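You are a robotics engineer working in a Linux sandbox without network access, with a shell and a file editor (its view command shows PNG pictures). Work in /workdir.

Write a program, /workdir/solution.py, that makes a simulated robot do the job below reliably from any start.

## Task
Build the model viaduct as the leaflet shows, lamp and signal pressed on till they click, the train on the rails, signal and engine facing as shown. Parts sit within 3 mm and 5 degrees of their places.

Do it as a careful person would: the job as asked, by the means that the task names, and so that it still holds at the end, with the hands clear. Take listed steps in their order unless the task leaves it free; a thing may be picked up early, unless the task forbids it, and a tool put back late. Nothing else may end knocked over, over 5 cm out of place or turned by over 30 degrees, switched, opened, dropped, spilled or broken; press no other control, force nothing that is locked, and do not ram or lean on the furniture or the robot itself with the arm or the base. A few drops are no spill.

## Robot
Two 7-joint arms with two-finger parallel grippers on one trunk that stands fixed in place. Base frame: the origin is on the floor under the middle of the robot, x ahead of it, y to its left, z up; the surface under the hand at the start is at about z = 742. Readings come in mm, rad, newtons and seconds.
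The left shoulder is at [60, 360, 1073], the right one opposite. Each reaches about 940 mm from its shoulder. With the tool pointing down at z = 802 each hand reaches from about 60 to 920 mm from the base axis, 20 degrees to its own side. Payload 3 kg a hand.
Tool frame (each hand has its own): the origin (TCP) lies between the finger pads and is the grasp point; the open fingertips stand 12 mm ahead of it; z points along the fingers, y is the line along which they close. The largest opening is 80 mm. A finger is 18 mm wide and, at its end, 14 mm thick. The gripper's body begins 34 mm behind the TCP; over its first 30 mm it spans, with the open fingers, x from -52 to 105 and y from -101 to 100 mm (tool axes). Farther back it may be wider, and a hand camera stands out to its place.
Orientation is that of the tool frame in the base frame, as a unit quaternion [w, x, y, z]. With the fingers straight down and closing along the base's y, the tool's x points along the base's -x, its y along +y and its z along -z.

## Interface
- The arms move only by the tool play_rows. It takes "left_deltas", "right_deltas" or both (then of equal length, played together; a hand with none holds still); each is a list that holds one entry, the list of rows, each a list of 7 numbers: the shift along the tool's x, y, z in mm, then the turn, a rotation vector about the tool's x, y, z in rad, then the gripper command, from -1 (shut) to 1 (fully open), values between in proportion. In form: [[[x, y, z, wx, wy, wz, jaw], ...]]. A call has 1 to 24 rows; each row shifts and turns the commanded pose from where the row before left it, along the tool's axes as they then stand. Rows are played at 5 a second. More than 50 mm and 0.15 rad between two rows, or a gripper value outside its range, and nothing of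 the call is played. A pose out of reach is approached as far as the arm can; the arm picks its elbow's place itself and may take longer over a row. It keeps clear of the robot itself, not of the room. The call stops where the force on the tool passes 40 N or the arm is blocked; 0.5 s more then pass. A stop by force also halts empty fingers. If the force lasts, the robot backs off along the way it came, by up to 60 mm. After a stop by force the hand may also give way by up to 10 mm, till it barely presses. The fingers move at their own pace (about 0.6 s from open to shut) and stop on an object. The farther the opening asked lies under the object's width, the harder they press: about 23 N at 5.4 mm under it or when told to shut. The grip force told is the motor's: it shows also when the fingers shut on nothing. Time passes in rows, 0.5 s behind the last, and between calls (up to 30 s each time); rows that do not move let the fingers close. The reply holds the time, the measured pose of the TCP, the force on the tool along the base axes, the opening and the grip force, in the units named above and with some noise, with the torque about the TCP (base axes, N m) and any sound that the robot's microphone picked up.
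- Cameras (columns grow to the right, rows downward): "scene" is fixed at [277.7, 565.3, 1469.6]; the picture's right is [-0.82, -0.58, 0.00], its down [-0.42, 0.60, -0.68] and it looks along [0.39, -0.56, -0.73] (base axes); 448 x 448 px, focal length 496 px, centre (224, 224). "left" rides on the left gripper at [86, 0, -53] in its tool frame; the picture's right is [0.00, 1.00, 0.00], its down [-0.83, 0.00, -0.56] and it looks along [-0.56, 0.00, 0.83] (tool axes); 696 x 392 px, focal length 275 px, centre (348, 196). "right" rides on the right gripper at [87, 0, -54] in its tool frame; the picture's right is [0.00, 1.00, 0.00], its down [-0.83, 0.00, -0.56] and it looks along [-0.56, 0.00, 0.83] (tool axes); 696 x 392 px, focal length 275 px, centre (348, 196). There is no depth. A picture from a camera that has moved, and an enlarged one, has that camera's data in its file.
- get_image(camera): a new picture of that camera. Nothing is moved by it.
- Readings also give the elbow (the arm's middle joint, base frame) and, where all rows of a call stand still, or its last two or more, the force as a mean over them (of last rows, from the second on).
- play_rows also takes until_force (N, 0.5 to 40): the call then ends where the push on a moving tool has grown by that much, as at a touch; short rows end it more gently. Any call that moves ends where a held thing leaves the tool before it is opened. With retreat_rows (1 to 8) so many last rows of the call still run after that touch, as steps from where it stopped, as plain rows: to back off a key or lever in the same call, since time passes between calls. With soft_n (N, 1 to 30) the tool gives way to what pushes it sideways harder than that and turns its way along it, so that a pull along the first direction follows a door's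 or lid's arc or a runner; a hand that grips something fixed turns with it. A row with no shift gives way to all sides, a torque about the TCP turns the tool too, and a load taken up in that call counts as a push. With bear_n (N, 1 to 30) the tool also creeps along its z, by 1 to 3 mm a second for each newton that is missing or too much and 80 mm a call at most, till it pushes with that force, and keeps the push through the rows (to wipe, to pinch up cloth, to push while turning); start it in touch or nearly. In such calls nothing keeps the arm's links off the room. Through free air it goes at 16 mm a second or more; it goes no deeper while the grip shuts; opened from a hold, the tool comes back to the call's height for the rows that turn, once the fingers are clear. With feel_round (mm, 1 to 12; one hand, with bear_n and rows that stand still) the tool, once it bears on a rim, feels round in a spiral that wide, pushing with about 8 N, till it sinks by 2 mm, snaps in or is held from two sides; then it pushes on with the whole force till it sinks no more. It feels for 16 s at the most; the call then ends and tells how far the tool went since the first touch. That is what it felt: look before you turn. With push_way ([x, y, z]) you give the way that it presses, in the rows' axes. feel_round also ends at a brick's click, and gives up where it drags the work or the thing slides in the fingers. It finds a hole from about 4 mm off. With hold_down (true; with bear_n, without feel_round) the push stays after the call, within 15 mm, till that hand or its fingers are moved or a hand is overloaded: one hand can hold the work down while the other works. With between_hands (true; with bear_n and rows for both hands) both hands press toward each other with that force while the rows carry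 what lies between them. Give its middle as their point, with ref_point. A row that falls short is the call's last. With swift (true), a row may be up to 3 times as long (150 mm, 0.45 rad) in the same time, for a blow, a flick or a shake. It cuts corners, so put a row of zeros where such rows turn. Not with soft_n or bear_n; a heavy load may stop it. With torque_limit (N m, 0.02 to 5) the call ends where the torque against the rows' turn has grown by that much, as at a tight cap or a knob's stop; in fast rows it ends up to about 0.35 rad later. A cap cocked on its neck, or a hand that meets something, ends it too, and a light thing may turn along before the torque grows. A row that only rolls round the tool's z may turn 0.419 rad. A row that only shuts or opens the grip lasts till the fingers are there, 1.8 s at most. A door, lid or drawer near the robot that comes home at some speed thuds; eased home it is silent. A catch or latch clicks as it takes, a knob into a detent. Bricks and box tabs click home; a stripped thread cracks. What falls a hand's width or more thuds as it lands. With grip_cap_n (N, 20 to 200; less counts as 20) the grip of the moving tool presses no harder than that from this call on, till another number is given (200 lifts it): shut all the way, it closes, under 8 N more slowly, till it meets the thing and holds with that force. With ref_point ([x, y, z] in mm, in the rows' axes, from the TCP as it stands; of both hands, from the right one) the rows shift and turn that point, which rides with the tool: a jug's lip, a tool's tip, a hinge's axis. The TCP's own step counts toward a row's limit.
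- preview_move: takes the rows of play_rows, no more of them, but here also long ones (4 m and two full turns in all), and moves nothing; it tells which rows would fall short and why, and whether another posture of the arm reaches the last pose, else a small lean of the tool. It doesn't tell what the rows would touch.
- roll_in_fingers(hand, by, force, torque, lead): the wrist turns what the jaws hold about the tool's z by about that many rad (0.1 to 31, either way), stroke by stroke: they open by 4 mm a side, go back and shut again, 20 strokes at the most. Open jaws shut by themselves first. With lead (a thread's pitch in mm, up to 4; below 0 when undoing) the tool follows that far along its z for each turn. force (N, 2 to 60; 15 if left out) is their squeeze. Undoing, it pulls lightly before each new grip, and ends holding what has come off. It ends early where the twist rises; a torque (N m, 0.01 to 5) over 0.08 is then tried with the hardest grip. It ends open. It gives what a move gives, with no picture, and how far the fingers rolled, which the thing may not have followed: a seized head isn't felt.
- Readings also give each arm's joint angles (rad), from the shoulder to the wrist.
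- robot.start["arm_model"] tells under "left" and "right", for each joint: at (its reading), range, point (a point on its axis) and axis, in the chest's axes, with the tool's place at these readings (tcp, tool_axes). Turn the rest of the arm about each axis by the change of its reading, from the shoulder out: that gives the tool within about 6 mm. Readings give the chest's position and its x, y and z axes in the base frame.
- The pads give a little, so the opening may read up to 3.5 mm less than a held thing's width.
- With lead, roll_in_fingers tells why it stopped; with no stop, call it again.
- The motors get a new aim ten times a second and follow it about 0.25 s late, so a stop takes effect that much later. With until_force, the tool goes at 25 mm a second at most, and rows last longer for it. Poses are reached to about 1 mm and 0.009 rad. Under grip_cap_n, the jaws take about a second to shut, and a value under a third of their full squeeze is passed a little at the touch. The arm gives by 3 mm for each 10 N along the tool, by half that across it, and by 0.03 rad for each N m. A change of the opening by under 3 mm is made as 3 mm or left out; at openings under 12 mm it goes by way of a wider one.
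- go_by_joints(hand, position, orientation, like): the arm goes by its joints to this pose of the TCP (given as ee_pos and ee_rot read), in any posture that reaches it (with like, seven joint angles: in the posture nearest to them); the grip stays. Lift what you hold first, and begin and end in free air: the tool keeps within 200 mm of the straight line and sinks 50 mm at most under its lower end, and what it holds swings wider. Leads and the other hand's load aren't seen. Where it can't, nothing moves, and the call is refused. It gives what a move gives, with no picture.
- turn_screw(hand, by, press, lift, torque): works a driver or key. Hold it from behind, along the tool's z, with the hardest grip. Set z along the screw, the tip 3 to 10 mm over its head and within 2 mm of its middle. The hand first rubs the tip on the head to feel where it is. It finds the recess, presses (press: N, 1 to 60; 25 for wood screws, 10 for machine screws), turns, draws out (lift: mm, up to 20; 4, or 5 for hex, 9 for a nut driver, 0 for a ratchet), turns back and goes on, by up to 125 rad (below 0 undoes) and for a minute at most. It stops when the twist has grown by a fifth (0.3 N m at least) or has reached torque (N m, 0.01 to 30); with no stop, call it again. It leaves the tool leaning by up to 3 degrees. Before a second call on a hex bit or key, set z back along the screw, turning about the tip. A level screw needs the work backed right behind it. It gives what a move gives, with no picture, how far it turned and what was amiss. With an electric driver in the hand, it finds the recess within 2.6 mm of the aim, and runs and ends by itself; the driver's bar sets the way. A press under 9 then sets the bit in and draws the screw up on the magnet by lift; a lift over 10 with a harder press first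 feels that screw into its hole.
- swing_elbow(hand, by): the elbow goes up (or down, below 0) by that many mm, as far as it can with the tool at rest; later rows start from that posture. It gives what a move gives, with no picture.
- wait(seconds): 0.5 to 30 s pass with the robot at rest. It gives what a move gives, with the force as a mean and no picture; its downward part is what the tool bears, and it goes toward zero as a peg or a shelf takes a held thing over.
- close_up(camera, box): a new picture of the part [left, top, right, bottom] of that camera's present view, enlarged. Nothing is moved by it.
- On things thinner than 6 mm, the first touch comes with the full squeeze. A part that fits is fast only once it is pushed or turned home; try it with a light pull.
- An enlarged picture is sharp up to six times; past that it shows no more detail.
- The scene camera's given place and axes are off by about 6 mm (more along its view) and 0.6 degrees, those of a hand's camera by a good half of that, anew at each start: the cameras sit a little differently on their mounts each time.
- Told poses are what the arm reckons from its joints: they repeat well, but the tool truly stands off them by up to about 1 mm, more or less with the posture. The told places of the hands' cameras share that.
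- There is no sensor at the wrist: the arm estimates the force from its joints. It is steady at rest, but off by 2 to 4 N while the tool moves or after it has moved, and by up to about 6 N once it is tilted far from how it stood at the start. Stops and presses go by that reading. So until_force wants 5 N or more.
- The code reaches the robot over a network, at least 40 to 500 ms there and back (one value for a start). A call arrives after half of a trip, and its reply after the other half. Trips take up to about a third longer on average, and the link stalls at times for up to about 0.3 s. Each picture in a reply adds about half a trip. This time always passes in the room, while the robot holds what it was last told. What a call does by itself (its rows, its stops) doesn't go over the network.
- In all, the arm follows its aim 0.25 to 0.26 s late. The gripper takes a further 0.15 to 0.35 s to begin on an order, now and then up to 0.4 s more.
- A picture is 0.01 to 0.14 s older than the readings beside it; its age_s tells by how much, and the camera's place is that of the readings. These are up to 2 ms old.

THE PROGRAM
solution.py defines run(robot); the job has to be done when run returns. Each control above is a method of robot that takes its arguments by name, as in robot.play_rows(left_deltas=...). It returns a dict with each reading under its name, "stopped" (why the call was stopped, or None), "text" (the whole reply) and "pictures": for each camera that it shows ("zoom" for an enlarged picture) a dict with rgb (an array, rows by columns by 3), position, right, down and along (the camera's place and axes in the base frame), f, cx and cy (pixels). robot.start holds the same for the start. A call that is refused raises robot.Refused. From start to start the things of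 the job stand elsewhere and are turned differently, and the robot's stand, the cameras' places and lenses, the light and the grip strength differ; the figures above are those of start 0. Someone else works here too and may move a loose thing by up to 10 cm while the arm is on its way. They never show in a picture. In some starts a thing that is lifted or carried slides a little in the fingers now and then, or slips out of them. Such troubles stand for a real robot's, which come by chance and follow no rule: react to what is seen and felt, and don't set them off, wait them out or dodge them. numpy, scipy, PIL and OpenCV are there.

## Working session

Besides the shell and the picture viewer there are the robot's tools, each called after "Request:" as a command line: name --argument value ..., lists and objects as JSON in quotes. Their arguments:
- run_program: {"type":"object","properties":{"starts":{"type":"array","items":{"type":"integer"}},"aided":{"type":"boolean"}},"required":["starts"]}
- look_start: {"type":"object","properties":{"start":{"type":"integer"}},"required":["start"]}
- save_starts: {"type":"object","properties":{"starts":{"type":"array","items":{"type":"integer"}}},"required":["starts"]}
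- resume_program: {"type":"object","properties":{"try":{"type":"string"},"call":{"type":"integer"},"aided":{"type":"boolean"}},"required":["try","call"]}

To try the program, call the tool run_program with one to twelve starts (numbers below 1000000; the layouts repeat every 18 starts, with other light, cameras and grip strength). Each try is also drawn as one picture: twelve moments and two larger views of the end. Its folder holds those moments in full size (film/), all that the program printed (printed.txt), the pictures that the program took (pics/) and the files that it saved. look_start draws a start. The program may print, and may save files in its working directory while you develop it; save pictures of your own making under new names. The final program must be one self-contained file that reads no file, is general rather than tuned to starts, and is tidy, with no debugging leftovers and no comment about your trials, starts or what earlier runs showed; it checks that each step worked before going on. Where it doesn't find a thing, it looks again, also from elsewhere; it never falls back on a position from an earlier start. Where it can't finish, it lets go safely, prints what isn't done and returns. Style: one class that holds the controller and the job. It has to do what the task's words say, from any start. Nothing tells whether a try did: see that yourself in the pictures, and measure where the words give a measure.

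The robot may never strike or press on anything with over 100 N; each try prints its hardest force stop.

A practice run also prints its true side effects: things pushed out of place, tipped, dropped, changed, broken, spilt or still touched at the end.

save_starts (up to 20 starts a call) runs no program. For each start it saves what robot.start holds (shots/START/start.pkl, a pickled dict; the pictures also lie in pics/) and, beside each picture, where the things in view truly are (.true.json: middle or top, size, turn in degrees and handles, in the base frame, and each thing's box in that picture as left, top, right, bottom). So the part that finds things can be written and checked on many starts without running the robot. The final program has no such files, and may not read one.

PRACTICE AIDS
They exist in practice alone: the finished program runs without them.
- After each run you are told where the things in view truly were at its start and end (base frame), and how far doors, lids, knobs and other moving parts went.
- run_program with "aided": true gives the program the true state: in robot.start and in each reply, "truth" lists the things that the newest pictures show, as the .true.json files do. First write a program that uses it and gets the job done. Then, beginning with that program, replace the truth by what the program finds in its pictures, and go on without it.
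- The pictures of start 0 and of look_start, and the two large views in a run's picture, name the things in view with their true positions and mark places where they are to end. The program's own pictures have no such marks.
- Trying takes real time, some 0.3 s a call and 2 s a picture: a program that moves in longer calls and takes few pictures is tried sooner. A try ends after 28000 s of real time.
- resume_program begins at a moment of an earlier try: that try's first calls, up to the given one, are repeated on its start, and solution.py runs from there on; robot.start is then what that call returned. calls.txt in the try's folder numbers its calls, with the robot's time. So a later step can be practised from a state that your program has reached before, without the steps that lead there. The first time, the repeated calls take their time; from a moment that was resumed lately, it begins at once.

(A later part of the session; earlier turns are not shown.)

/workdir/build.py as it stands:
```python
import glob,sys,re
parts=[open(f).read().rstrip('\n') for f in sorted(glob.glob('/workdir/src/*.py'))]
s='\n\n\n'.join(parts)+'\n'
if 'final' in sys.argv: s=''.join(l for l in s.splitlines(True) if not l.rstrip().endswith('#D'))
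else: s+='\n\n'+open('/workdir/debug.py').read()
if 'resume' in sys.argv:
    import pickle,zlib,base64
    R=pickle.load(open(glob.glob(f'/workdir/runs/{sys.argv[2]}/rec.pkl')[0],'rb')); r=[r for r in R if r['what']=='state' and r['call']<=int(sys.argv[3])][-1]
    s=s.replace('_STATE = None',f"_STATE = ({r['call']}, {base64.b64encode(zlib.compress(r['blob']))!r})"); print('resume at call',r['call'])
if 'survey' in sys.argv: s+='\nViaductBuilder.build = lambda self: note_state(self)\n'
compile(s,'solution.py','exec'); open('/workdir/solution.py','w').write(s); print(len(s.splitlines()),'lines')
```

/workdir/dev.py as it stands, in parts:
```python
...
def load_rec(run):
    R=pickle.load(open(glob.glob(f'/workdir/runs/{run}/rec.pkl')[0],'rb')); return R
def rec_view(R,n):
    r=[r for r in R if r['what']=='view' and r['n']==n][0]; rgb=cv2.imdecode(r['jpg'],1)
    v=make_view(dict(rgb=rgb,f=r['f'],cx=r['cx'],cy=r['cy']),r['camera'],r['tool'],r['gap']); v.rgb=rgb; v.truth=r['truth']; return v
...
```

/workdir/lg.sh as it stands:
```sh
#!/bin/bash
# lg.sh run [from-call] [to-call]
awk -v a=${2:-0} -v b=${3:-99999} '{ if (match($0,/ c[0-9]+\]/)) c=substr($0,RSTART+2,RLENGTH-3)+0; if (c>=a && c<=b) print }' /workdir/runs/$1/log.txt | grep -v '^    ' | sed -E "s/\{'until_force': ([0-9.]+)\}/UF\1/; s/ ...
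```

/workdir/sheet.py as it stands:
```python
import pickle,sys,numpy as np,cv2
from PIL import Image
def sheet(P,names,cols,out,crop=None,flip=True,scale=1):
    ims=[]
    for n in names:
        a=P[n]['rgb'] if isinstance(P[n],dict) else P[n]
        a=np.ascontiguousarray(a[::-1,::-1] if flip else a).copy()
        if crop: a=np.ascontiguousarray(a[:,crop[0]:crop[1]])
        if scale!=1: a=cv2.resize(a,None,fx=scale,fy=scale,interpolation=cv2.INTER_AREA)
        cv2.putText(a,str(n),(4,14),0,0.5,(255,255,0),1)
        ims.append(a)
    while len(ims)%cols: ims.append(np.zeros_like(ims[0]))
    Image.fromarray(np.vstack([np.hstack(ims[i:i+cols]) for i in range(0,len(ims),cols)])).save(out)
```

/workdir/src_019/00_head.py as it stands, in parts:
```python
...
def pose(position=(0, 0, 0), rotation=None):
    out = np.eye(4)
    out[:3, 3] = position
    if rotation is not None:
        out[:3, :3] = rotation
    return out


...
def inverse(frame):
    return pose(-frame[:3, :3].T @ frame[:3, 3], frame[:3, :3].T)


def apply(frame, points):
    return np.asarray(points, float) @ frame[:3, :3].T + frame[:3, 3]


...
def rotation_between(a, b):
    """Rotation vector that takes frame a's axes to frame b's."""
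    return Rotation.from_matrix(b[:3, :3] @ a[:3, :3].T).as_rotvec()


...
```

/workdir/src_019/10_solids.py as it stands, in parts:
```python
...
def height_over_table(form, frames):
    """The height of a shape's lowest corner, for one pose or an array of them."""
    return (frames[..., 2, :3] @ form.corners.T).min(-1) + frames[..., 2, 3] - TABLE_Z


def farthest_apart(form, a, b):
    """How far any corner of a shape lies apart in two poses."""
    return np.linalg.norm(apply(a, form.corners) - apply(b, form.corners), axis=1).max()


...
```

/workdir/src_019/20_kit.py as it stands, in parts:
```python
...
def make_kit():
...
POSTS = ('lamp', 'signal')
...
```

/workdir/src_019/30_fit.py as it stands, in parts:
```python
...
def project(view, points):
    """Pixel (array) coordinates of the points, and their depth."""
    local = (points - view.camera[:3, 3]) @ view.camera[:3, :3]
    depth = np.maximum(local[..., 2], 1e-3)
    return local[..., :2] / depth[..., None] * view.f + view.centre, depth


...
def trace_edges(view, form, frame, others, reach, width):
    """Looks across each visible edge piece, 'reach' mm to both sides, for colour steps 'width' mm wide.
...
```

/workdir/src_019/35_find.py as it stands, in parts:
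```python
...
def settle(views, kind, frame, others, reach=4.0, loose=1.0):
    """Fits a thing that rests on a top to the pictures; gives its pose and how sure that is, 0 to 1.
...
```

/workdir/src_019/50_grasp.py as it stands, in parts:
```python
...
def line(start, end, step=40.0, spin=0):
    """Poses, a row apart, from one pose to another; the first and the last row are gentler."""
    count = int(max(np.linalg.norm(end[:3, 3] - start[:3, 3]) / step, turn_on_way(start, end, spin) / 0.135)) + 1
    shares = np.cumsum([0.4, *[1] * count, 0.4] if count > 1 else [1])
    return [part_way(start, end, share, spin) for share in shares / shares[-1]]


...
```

View /workdir/v/fit.png

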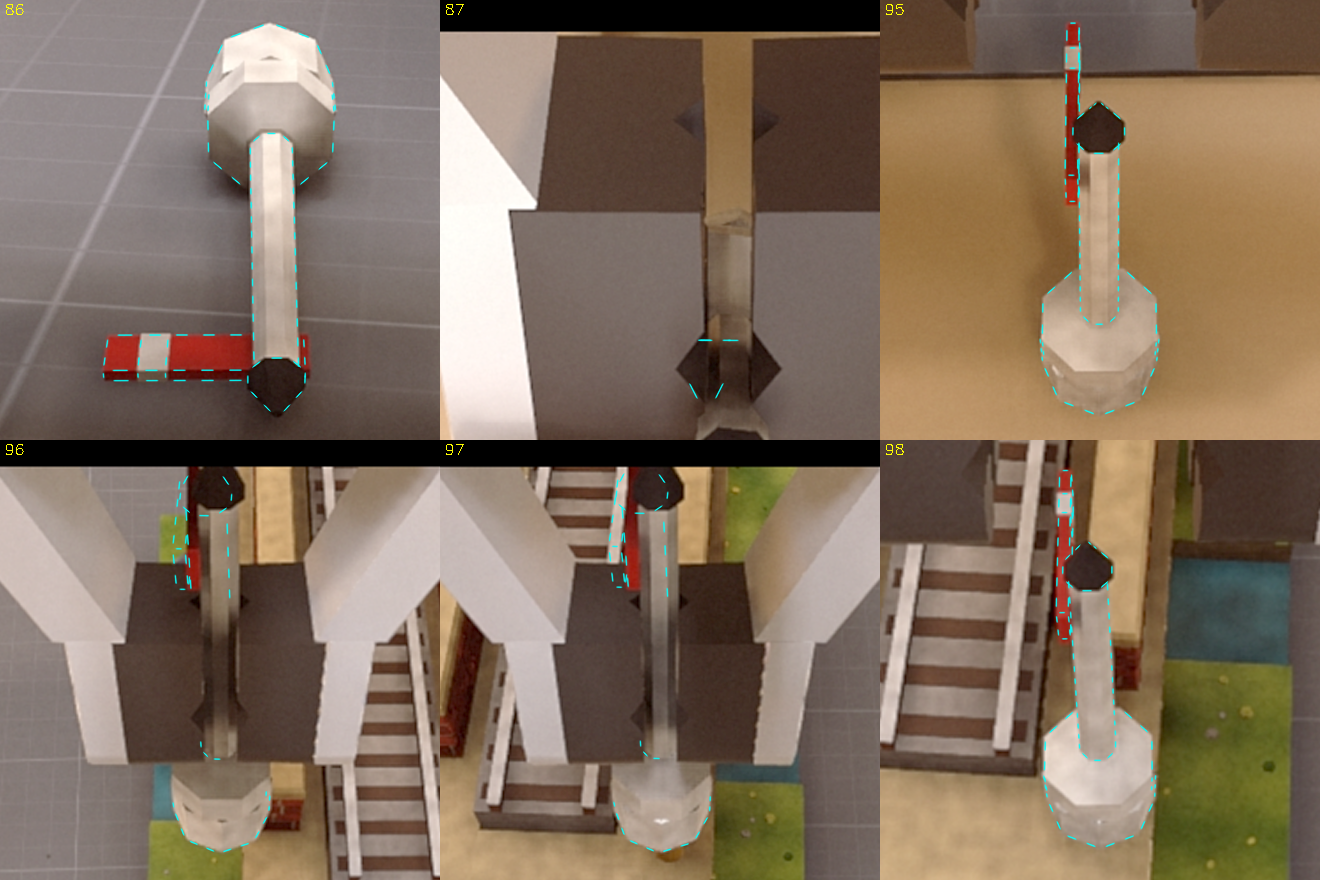

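```bash
cd /workdir; cat > d21.py <<'EOF'
from dev import *
K=make_kit()
for run in sys.argv[1:]:
    R=load_rec(run); V={r['n']:r for r in R if r['what']=='view'}
    for r in R:
        if r['what']=='load':
            t=V[r['n']]['tool']; k=K[r['name']]; d=(apply(r['frame'],k.centre)-apply(r['prior'],k.centre))@t[:3,:3]; a=np.degrees(rotation_between(r['prior'],r['frame']))@t[:3,:3]
            if r['sure']<.55 or farthest_apart(k,r['frame'],r['prior'])>2.2: print(run[-2:],r['n'],r['name'],round(r['sure'],2),d.round(1),a.round(1),'lean',round(np.degrees(np.arccos(-t[2,2]))))
EOF
python d21.py 019_start{30,33,34,27,28,23}; W=160 ./lg.sh 019_start23 255 300 | grep -vE 'play|state'
```

```text
30 22 signal 0.91 [3.8 0.4 1.5] [-0.   0.  -0.1] lean 16
30 38 pier 0.69 [ 0.6  1.2 -0.3] [-1.5  0.4  0.1] lean 0
33 22 signal 0.93 [4.6 0.5 1.6] [0.  1.2 0. ] lean 16
33 24 abutment 0.55 [-0.8  0.6  0.6] [-0.   0.2 -0.2] lean 0
33 25 abutment 0.51 [0.  0.  0.1] [-0.1  0.2 -0.1] lean 0
33 32 pier 0.76 [-1.3  0.6  1.3] [-0.4 -1.2  0.1] lean 0
33 36 pier 0.52 [-1.   0.6  1.2] [ 0.   0.3 -0.4] lean 0
33 51 arch 0.48 [0.1 0.6 0.5] [ 0.1 -0.1  0.1] lean 0
33 52 arch 0.46 [ 0.1 -0.1  0. ] [ 0.1  0.3 -0. ] lean 0
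33 69 parapet 0.46 [-1.9  0.4  4.4] [0.1 0.1 0.1] lean 0
33 70 parapet 0.95 [ 1.6  0.  -2.3] [0.2 3.4 0. ] lean 0
33 94 signal 0.35 [-0.6  0.2 -0.1] [0.  0.8 1.2] lean 66
34 24 lamp 0.21 [ 3.8 -0.7  2. ] [-0.  -4.  -1.1] lean 24
34 32 engine 0.4 [-0.4 -1.2 -0.2] [-0.3 -0.   0. ] lean 0
34 66 track 0.39 [ 0.5 -1.1 -0. ] [0.2 2.2 0.1] lean 1
34 67 track 0.8 [-0.8  0.  -0.1] [ 0.1 -2.3 -0.4] lean 2
34 78 parapet 0.55 [ 0.1  0.  -0. ] [0.1 0.3 0.1] lean 1
34 87 signal 0.89 [-13.    0.  -22.6] [  0.8 -80.5   0.9] lean 66
34 92 signal 0.48 [ 0.1 -0.6 -0. ] [-0.1  0.2 -2. ] lean 6
34 96 signal 0.4 [ 0.3 -0.7  0. ] [ 0.3 -0.3  3.5] lean 15
34 97 signal 0.41 [-0.1  0.  -0. ] [0.2 0.3 1.4] lean 15
34 104 engine 0.53 [-0.2 -1.2  0.7] [ 0.1  0.5 -0.3] lean 1
34 105 engine 0.51 [-0.1  0.  -0. ] [-0.  -0.2  0.1] lean 0
27 23 engine 0.36 [-0.8 -0.3  0. ] [ 0.1  0.3 -0.1] lean 15
27 41 hut 0.91 [ 1.  -0.1  0. ] [ 0.2 -7.2 -0. ] lean 15
27 65 parapet 0.57 [-1.1 -0.6  1.1] [-0.1 -1.4 -0.1] lean 0
27 69 parapet 0.69 [-0.2 -0.6  1.6] [-0.2 -1.  -0.2] lean 0
27 70 parapet 0.5 [ 0.3  0.1 -0. ] [-0.   0.5 -0. ] lean 1
27 94 engine 0.47 [-0.7 -0.7 -0.1] [ 0.1 -0.2 -0.1] lean 1
27 95 engine 0.49 [ 0.4  0.  -0.3] [-0.1  0.3  0.1] lean 0
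28 81 parapet 0.55 [ 0.3  0.2 -0. ] [ 0.2  0.7 -0.2] lean 0
28 82 parapet 0.59 [-0.9  0.3 -2.4] [ 0.1 -2.4 -0. ] lean 1
28 86 parapet 0.58 [-1.8  0.2  0.6] [ 0.1 -1.2  0.1] lean 0
23 24 signal 0.55 [1.2 0.1 0.1] [-0.1 -1.7  2.4] lean 16
23 51 arch 0.8 [-0.2  0.8  3.1] [ 0.  -1.2  0.2] lean 0
23 98 parapet 0.51 [ 0.9  0.3 -0. ] [0.  0.4 0.2] lean 1
23 99 parapet 0.63 [-1.5  0.1  0.9] [-0.1  0.4 -0.3] lean 1
23 125 engine 0.54 [0.6 0.4 0. ] [-0.7  0.1  0.6] lean 15
23 126 engine 0.53 [-0.2  0.   0.1] [-0.1 -0.1 -0.1] lean 14
[c255] load v61 deck 0.99 <645.6,-13.8,852.2 yaw-90.0 tilt0.4> d [ 0. -0. -0.] [-0. 0. 0.]
[c255] site v61 asm 0.90 <643.5,-14.2,742.5 yaw-89.7 tilt0.2> d [-0. -0. 0.] [-0. -0. -0.]
[c255] miss [2.4 0.3 0.8]
[c260] site v62 asm 0.00 <643.9,-16.8,742.6 yaw-90.0 tilt0.2> d [0. 0. 0.] [0. 0. 0.]
[c260] built v62 deck 0.73 <643.0,-13.8,841.5 yaw-90.0 tilt0.1> d [-1.1 2.8 -0.1] [ 0.2 -0.2 0. ]
[c260] MISHAP the deck does not sit right
[c267] site v64 asm 0.82 <643.8,-14.5,742.4 yaw-89.9 tilt0.4> d [ 0. -0. -0.] [0. 0.1 0. ]
[c267] review hut True 0.61 <599.6,55.1,752.7 yaw-89.6 tilt0.2> 0.55
[c267] review deck False 0.85 <643.0,-14.2,842.1 yaw-90.0 tilt0.1> 0.85
[c267] review parapet False 0.74 <557.8,-228.3,742.4 yaw-91.1 tilt1.4> 0.99
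[c267] review lamp False 0.78 <765.6,-299.6,750.1 yaw-128.0 tilt94.2> 0.47
[c267] review wagon False 0.42 <708.4,-270.2,743.1 yaw156.4 tilt0.9> 0.57
[c267] review engine False 0.50 <722.2,-208.1,743.0 yaw-151.5 tilt1.0> 0.65
[c267] PLAN track left cost 4.29 w 24.20 lean 0 0 from <474.8,-257.8,743.0 yaw-109.2 tilt0.2> to slot
[c272] loose v66 track 0.87 <482.4,-234.7,741.6 yaw-109.4 tilt0.1> d [ 7.7 23.1 -1.4] [-0.1 -0. -0.1]
[c272] PLAN track left cost 4.29 w 24.20 lean 0 0 from <482.4,-234.7,741.6 yaw-109.4 tilt0.1> to slot
[c274] loose v67 track 0.88 <473.6,-260.4,741.2 yaw-109.4 tilt0.5> d [ -8.9 -25.7 -0.4] [ 0.4 -0.2 -0. ]
[c274] PLAN track left cost 4.29 w 24.20 lean 0 0 from <473.6,-260.4,741.2 yaw-109.4 tilt0.5> to slot
[c276] loose v68 track 0.93 <482.5,-234.6,741.5 yaw-109.4 tilt0.1> d [ 8.9 25.8 0.3] [-0.4 0.1 0. ]
[c276] PLAN track left cost 4.29 w 24.20 lean 0 0 from <482.5,-234.6,741.5 yaw-109.4 tilt0.1> to slot
[c278] loose v69 track 0.88 <473.7,-260.3,741.4 yaw-109.4 tilt0.6> d [ -8.8 -25.7 -0.1] [ 0.4 -0.3 0. ]
[c278] MISHAP the track does not keep still
[c286] site v72 asm 0.80 <643.0,-14.9,743.9 yaw-90.0 tilt0.5> d [-0.1 -0.1 0.2] [-0. -0.2 -0. ]
[c286] review hut True 0.53 <599.0,55.1,753.4 yaw-88.7 tilt0.9> 0.88
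[c286] review track False 0.77 <474.8,-257.6,743.2 yaw-109.2 tilt0.3> 3.78
[c286] review parapet False 0.77 <729.2,-359.9,741.8 yaw168.2 tilt1.6> 1.41
[c286] review parapet False 0.93 <557.4,-227.9,743.2 yaw-91.0 tilt1.8> 1.10
[c286] review signal False 0.63 <360.5,-281.9,748.7 yaw56.8 tilt95.9> 3.61
[c286] review wagon False 0.60 <708.8,-269.2,743.0 yaw157.2 tilt0.6> 1.37
[c286] review engine False 0.69 <721.9,-208.2,742.9 yaw-152.2 tilt1.2> 0.60
[c286] PLAN track left cost 4.29 w 24.20 lean 0 0 from <474.8,-257.6,743.2 yaw-109.2 tilt0.3> to slot
[c290] loose v73 track 0.86 <482.5,-234.9,741.4 yaw-109.4 tilt0.2> d [ 7.6 22.8 -1.8] [-0.2 -0.1 -0.1]
[c290] PLAN track left cost 4.29 w 24.20 lean 0 0 from <482.5,-234.9,741.4 yaw-109.4 tilt0.2> to slot
[c292] loose v74 track 0.87 <473.6,-260.3,741.3 yaw-109.4 tilt0.6> d [ -8.9 -25.5 -0.1] [ 0.5 -0.1 0. ]
[c292] PLAN track left cost 4.29 w 24.20 lean 1 0 from <473.6,-260.3,741.3 yaw-109.4 tilt0.6> to slot
[c294] loose v75 track 0.95 <474.1,-258.2,740.8 yaw-109.4 tilt0.9> d [ 0.5 2.1 -0.5] [ 0.3 -0.2 -0. ]
[c299] MISHAP the track slipped out of the fingers
```

```bash
cd /workdir; cat > zf.py <<'EOF'
from dev import *
# zf.py run:n[:p|:r] ...  overlay of the fitted (or :p prior) pose; run may be a start number of the newest run
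K=make_kit(); ims={}; RR={}
for a in sys.argv[1:]:
    run,n=a.split(':')[:2]; n=int(n); run=sorted(glob.glob(f'runs/*_start{run}'))[-1][5:] if run.isdigit() else run
    R=RR.setdefault(run,None) or load_rec(run); RR[run]=R; v=rec_view(R,n); r=[r for r in R if r.get('n')==n and r['what']!='view' and r['name']!='asm'][0]
    k=K[r['name']]; T=r['prior'] if ':p' in a else r['frame']
    px=project(v,apply(T,k.corners))[0].clip(0,(696,392)); lo,hi=px.min(0)-15,px.max(0)+15; s=440/(hi-lo).max(); c=(lo+hi)/2
    M=np.array([[s,0,220-s*c[0]],[0,s,220-s*c[1]]]); img=cv2.warpAffine(v.rgb,M,(440,440),flags=cv2.INTER_CUBIC)
    img=(255*(img/255)**.7).astype(np.uint8)
    t=trace_edges(v,k,T,[],1,.3); P=apply(T,k.edges.points[t.index]);H=k.edges.half[t.index]@T[:3,:3].T*.5
    if ':r' not in a:
      for p,q in zip(project(v,P-H)[0]@M[:,:2].T+M[:,2],project(v,P+H)[0]@M[:,:2].T+M[:,2]): cv2.line(img,tuple(np.rint(p*16).astype(int)),tuple(np.rint(q*16).astype(int)),(0,255,255),1,cv2.LINE_AA,4)
    ims[a]=img
sheet(ims,list(ims),min(3,len(ims)),'v/fit.png')
EOF
python zf.py 34:66 28:82 23:99 33:25 33:52 34:104 27:23 33:94 34:24
```

```text
(no output)
```

View /workdir/v/fit.png

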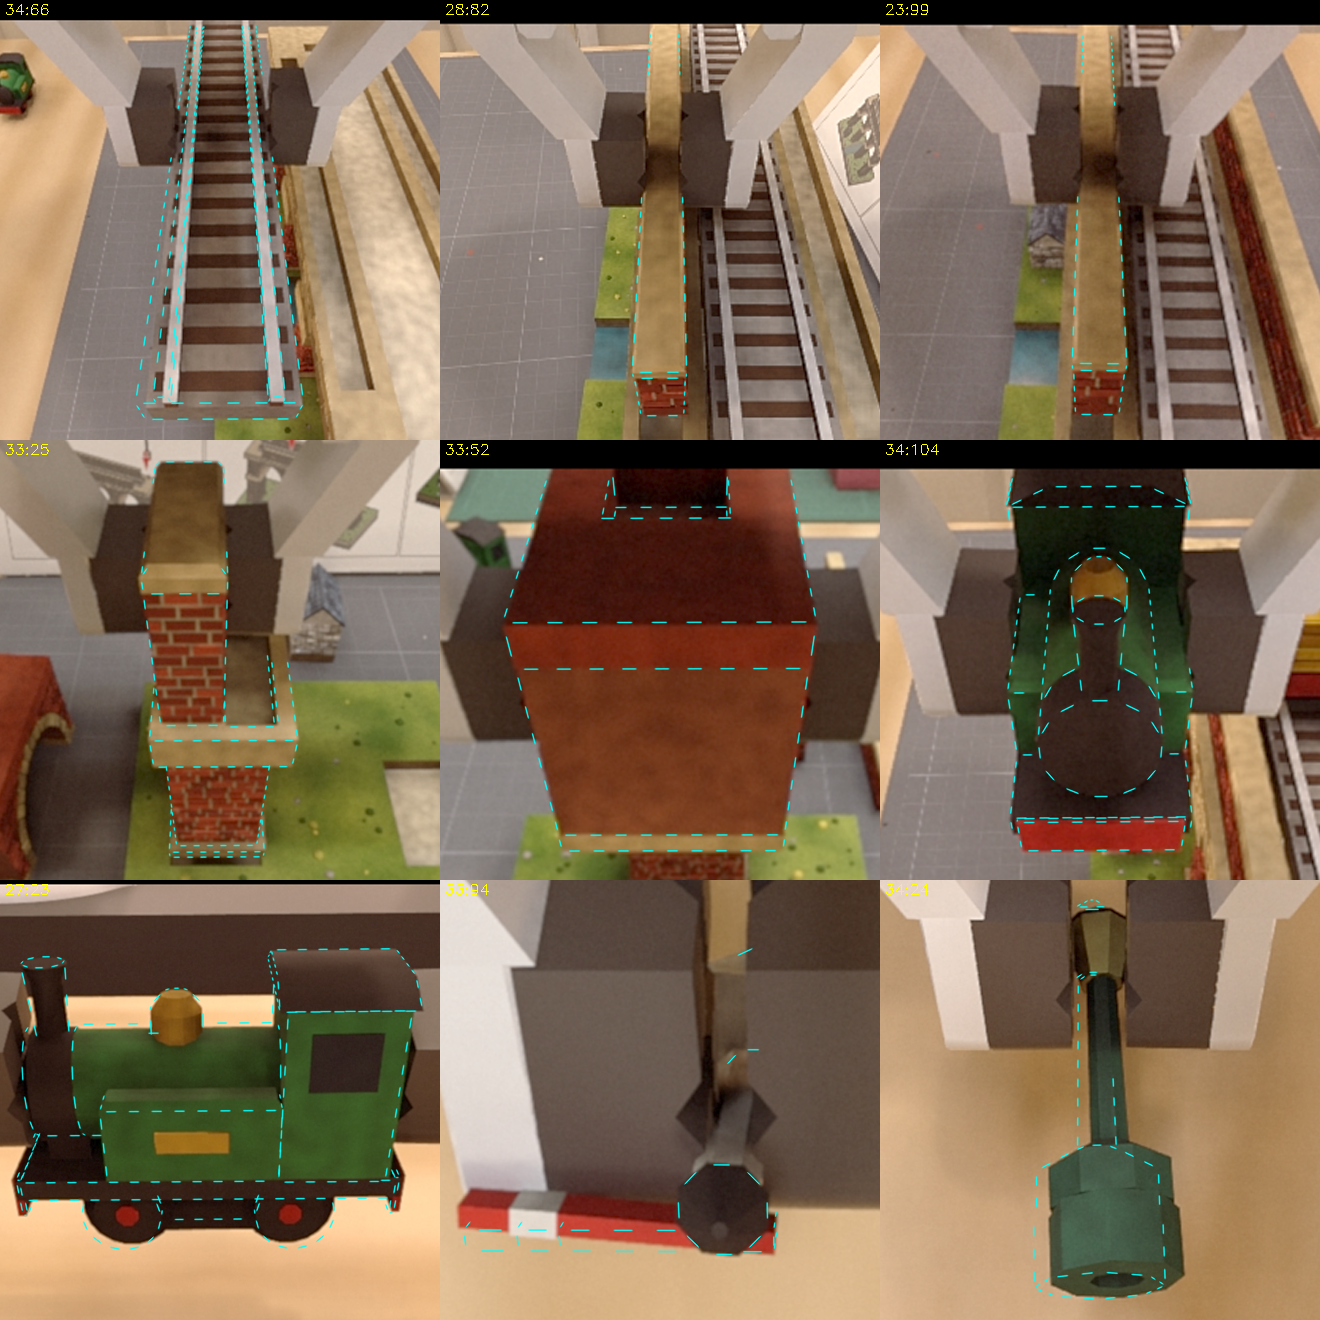

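```bash
cd /workdir; cat > solution.py <<'EOF'
def run(robot):
    def show(name, **k):
        try:
            r = robot.preview_move(**k)
            print(name, {a: b for a, b in r.items() if a not in ('text', 'pictures')}, '\n', r['text'])
        except robot.Refused as e:
            print(name, 'REFUSED', e)
    show('ok', right_deltas=[[[0, 30, 0, 0, 0, 0, 1]] * 3])
    show('far', right_deltas=[[[-150, 0, 0, 0, 0, 0, 1]] * 5 + [[500, 0, 0, 0, 0, 0, 1]]])
    show('roll', right_deltas=[[[0, 0, 0, 0, 0, 0.8, 1]] * 6])
    show('other', right_deltas=[[[-70, 260, -35, 0, 0, 0, 1]] * 2])
    show('low', right_deltas=[[[0, 0, 150, 0, 0, 0, 1], [0, 0, 0, 1.4, 0, 0, 1]]])
EOF
```

```text
(no output)
```

Request:
run_program --starts '[0]'

```text
start 0: the program ran to its end; ended at 0 s after 5 calls; force stops 0; side effects: none; picture: runs/020_start0/film.png
truly, at the start (base frame, mm): scenic river base middle [643.0, -15.0, 750.0], turned -90.0 degrees; tall brick abutment middle [797.0, 299.0, 789.0], turned 100.0 degrees; brick pier middle [609.0, 278.0, 771.0], turned -57.0 degrees; long brick parapet middle [586.0, -254.0, 751.0], turned -73.0 degrees; tall brick abutment middle [744.0, 169.0, 789.0], turned 107.0 degrees; brick pier middle [754.0, 53.0, 771.0], turned -85.0 degrees; long brick parapet middle [750.0, -282.0, 751.0], turned -3.0 degrees; brick arch middle [463.0, 289.0, 762.0], turned 89.0 degrees; brick arch middle [462.0, 199.0, 761.0], turned 165.0 degrees; brick arch middle [663.0, 199.0, 762.0], turned 60.0 degrees; viaduct deck middle [528.0, -16.0, 753.0], turned -95.0 degrees; railway track middle [486.0, -277.0, 748.0], turned -108.0 degrees; model steam engine middle [751.0, -131.0, 762.0], turned -152.0 degrees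; model coal wagon middle [741.0, -65.0, 756.0], turned -110.0 degrees; model lineside hut middle [585.0, 182.0, 757.0], turned 4.0 degrees; model lamp post middle [708.0, -238.0, 748.0], turned 172.0 degrees
truly, at the end (base frame, mm): scenic river base middle [643.0, -15.0, 750.0], turned -90.0 degrees; tall brick abutment middle [797.0, 299.0, 789.0], turned 100.0 degrees; brick pier middle [609.0, 278.0, 771.0], turned -57.0 degrees; long brick parapet middle [586.0, -254.0, 751.0], turned -73.0 degrees; tall brick abutment middle [744.0, 169.0, 789.0], turned 107.0 degrees; brick pier middle [754.0, 53.0, 771.0], turned -85.0 degrees; long brick parapet middle [750.0, -282.0, 751.0], turned -3.0 degrees; brick arch middle [463.0, 289.0, 762.0], turned 89.0 degrees; brick arch middle [462.0, 199.0, 761.0], turned 165.0 degrees; brick arch middle [663.0, 199.0, 762.0], turned 60.0 degrees; viaduct deck middle [528.0, -16.0, 753.0], turned -95.0 degrees; railway track middle [486.0, -277.0, 748.0], turned -108.0 degrees; model steam engine middle [751.0, -131.0, 762.0], turned -152.0 degrees; model coal wagon middle [741.0, -65.0, 756.0], turned -110.0 degrees; model lineside hut middle [585.0, 182.0, 757.0], turned 4.0 degrees; model lamp post middle [708.0, -238.0, 748.0], turned 172.0 degrees
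ok {'stopped': None, 'every row is in reach': ''} 
 every row is in reach
far {'stopped': None, 'right hand would fall short': 'row 3, 4, 5, 6 (row 3: the arm is stretched; short by 130.0 mm and 0.0 rad; another posture of the arm reaches the last pose)'} 
 right hand would fall short: row 3, 4, 5, 6 (row 3: the arm is stretched; short by 130.0 mm and 0.0 rad; another posture of the arm reaches the last pose)
roll {'stopped': None, 'right hand would fall short': 'row 4, 5, 6 (row 4: joint 2, 7 at its end (1 is at the shoulder); short by 1.0 mm and 0.209 rad; another posture of the arm reaches the last pose)'} 
 right hand would fall short: row 4, 5, 6 (row 4: joint 2, 7 at its end (1 is at the shoulder); short by 1.0 mm and 0.209 rad; another posture of the arm reaches the last pose)
other {'stopped': None, 'right hand would fall short': 'row 2 (row 2: the arm would meet the other arm; short by 125.0 mm and 0.0 rad; no clear posture reaches the last pose from here)'} 
 right hand would fall short: row 2 (row 2: the arm would meet the other arm; short by 125.0 mm and 0.0 rad; no clear posture reaches the last pose from here)
low {'stopped': None, 'every row is in reach': ''} 
 every row is in reach
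```

```bash
cd /workdir; cat runs/020_start0/printed.txt | cut -c1-900; python build.py
```

```text
ok {'stopped': None, 'every row is in reach': ''} 
 every row is in reach
far {'stopped': None, 'right hand would fall short': 'row 3, 4, 5, 6 (row 3: the arm is stretched; short by 130.0 mm and 0.0 rad; another posture of the arm reaches the last pose)'} 
 right hand would fall short: row 3, 4, 5, 6 (row 3: the arm is stretched; short by 130.0 mm and 0.0 rad; another posture of the arm reaches the last pose)
roll {'stopped': None, 'right hand would fall short': 'row 4, 5, 6 (row 4: joint 2, 7 at its end (1 is at the shoulder); short by 1.0 mm and 0.209 rad; another posture of the arm reaches the last pose)'} 
 right hand would fall short: row 4, 5, 6 (row 4: joint 2, 7 at its end (1 is at the shoulder); short by 1.0 mm and 0.209 rad; another posture of the arm reaches the last pose)
other {'stopped': None, 'right hand would fall short': 'row 2 (row 2: the arm would meet the other arm; short by 125.0 mm and 0.0 rad; no clear posture reaches the last pose from here)'} 
 right hand would fall short: row 2 (row 2: the arm would meet the other arm; short by 125.0 mm and 0.0 rad; no clear posture reaches the last pose from here)
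low {'stopped': None, 'every row is in reach': ''} 
 every row is in reach
2237 lines
```

```bash
cd /workdir; cat > d22.py <<'EOF'
from dev import *
K=make_kit(); Z0={}
for run in glob.glob('runs/01[579]_*/rec.pkl'):
    R=pickle.load(open(run,'rb')); mat=[r for r in R if r['what']=='world']
    if not mat: continue
    mat=mat[0]['mat']
    for r in R:
        if r['what']=='loose' and r['sure']>.5:
            k=K[r['name']]; c=apply(r['frame'],k.centre)
            if c[0]>mat[0]+45 and (r['frame'][2,2]>.95 or k.name in POSTS): Z0.setdefault(k.name,[]).append(r['frame'][2,3]-742 if r['frame'][2,2]>.95 else height_over_table(k,r['frame']))
for n,v in Z0.items(): print(n,len(v),np.median(v).round(2),np.std(v).round(2))
# lengthwise aliasing
for run in glob.glob('runs/01[79]_*/rec.pkl'):
    R=pickle.load(open(run,'rb'))
    for r in R:
        if r['what']=='loose' and K[r['name']].radius>70:
            k=K[r['name']]; v=rec_view(R,r['n']); f,s=settle([v],k,r['prior'],[],loose=3)
            T=[settle([v],k,f@pose(sh*X),[],loose=3) for sh in (-24,-16,-8,8,16,24)]
            b=max(T,key=lambda t:t[1]); d=(inverse(f)@b[0])[0,3]
            if b[1]>s and abs(d)>2: print(run[5:16],r['n'],k.name,round(s,2),'->',round(b[1],2),'shift',round(d,1),'first moved',round((inverse(r['prior'])@f)[0,3],1))
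EOF
OMP_NUM_THREADS=1 python d22.py
```

```text
deck 9 0.32 0.33
engine 8 0.16 0.56
abutment 30 0.41 0.4
pier 25 0.52 0.43
arch 19 0.31 0.29
track 6 -0.16 0.43
parapet 22 0.27 22.66
lamp 11 0.21 0.18
signal 20 1.08 0.38
wagon 7 1.21 0.65
hut 11 0.51 0.32
019_start28 73 track 0.75 -> 0.92 shift 15.1 first moved 3.1
019_start28 74 track 0.69 -> 0.96 shift -24.4 first moved 2.0
017_start7/ 58 track 0.77 -> 0.9 shift -27.1 first moved -3.0
019_start23 66 track 0.85 -> 0.87 shift -25.7 first moved 1.4
019_start23 67 track 0.58 -> 0.88 shift 23.8 first moved 3.3
019_start23 68 track 0.85 -> 0.93 shift -25.4 first moved -1.8
019_start23 69 track 0.57 -> 0.88 shift 25.5 first moved 1.6
019_start23 73 track 0.84 -> 0.86 shift -25.5 first moved 1.5
019_start23 74 track 0.57 -> 0.87 shift 25.5 first moved 1.5
019_start23 75 track 0.81 -> 0.95 shift -3.3 first moved 1.1
019_start23 79 track 0.82 -> 0.86 shift 12.9 first moved -1.4
019_start23 80 track 0.91 -> 0.95 shift -13.8 first moved 1.6
017_start13 81 deck 0.41 -> 0.67 shift -4.6 first moved 2.3
019_start34 76 parapet 0.85 -> 0.96 shift 2.0 first moved -1.6
```

```bash
cd /workdir; wc -l src/*; diff -rq src src_019; cat ed.py; cat build.py
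```

```text
    85 src/00_head.py
   190 src/10_solids.py
   175 src/20_kit.py
   164 src/30_fit.py
   330 src/35_find.py
    55 src/40_arm.py
   326 src/50_grasp.py
   835 src/60_job.py
  2160 total
import re
def sub(f,a,b,n=1):
    s=open(f).read(); assert s.count(a)>=1,(f,a); s=s.replace(a,b) if n==0 else s.replace(a,b,n); open(f,'w').write(s)
def redef(f,name,new):
    """replace a top-level function or a method by name"""
    s=open(f).read(); m=re.search(r'^( *)def '+name+r'\(',s,re.M); assert m,name; ind=m.group(1)
    e=re.compile(r'\n\n+(?= {0,%d}[^ \n])'%len(ind)).search(s,m.end()); end=e.start() if e else len(s)
    open(f,'w').write(s[:m.start()]+new.strip('\n')+(s[end:] if e else '\n'))
H,S,K,T,F,A,G,J=('src/'+n+'.py' for n in ('00_head','10_solids','20_kit','30_fit','35_find','40_arm','50_grasp','60_job'))
import glob,sys,re
parts=[open(f).read().rstrip('\n') for f in sorted(glob.glob('/workdir/src/*.py'))]
s='\n\n\n'.join(parts)+'\n'
if 'final' in sys.argv: s=''.join(l for l in s.splitlines(True) if not l.rstrip().endswith('#D'))
else: s+='\n\n'+open('/workdir/debug.py').read()
if 'resume' in sys.argv:
    import pickle,zlib,base64
    R=pickle.load(open(glob.glob(f'/workdir/runs/{sys.argv[2]}/rec.pkl')[0],'rb')); r=[r for r in R if r['what']=='state' and r['call']<=int(sys.argv[3])][-1]
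    s=s.replace('_STATE = None',f"_STATE = ({r['call']}, {base64.b64encode(zlib.compress(r['blob']))!r})"); print('resume at call',r['call'])
if 'survey' in sys.argv: s+='\nViaductBuilder.build = lambda self: note_state(self)\n'
compile(s,'solution.py','exec'); open('/workdir/solution.py','w').write(s); print(len(s.splitlines()),'lines')
```

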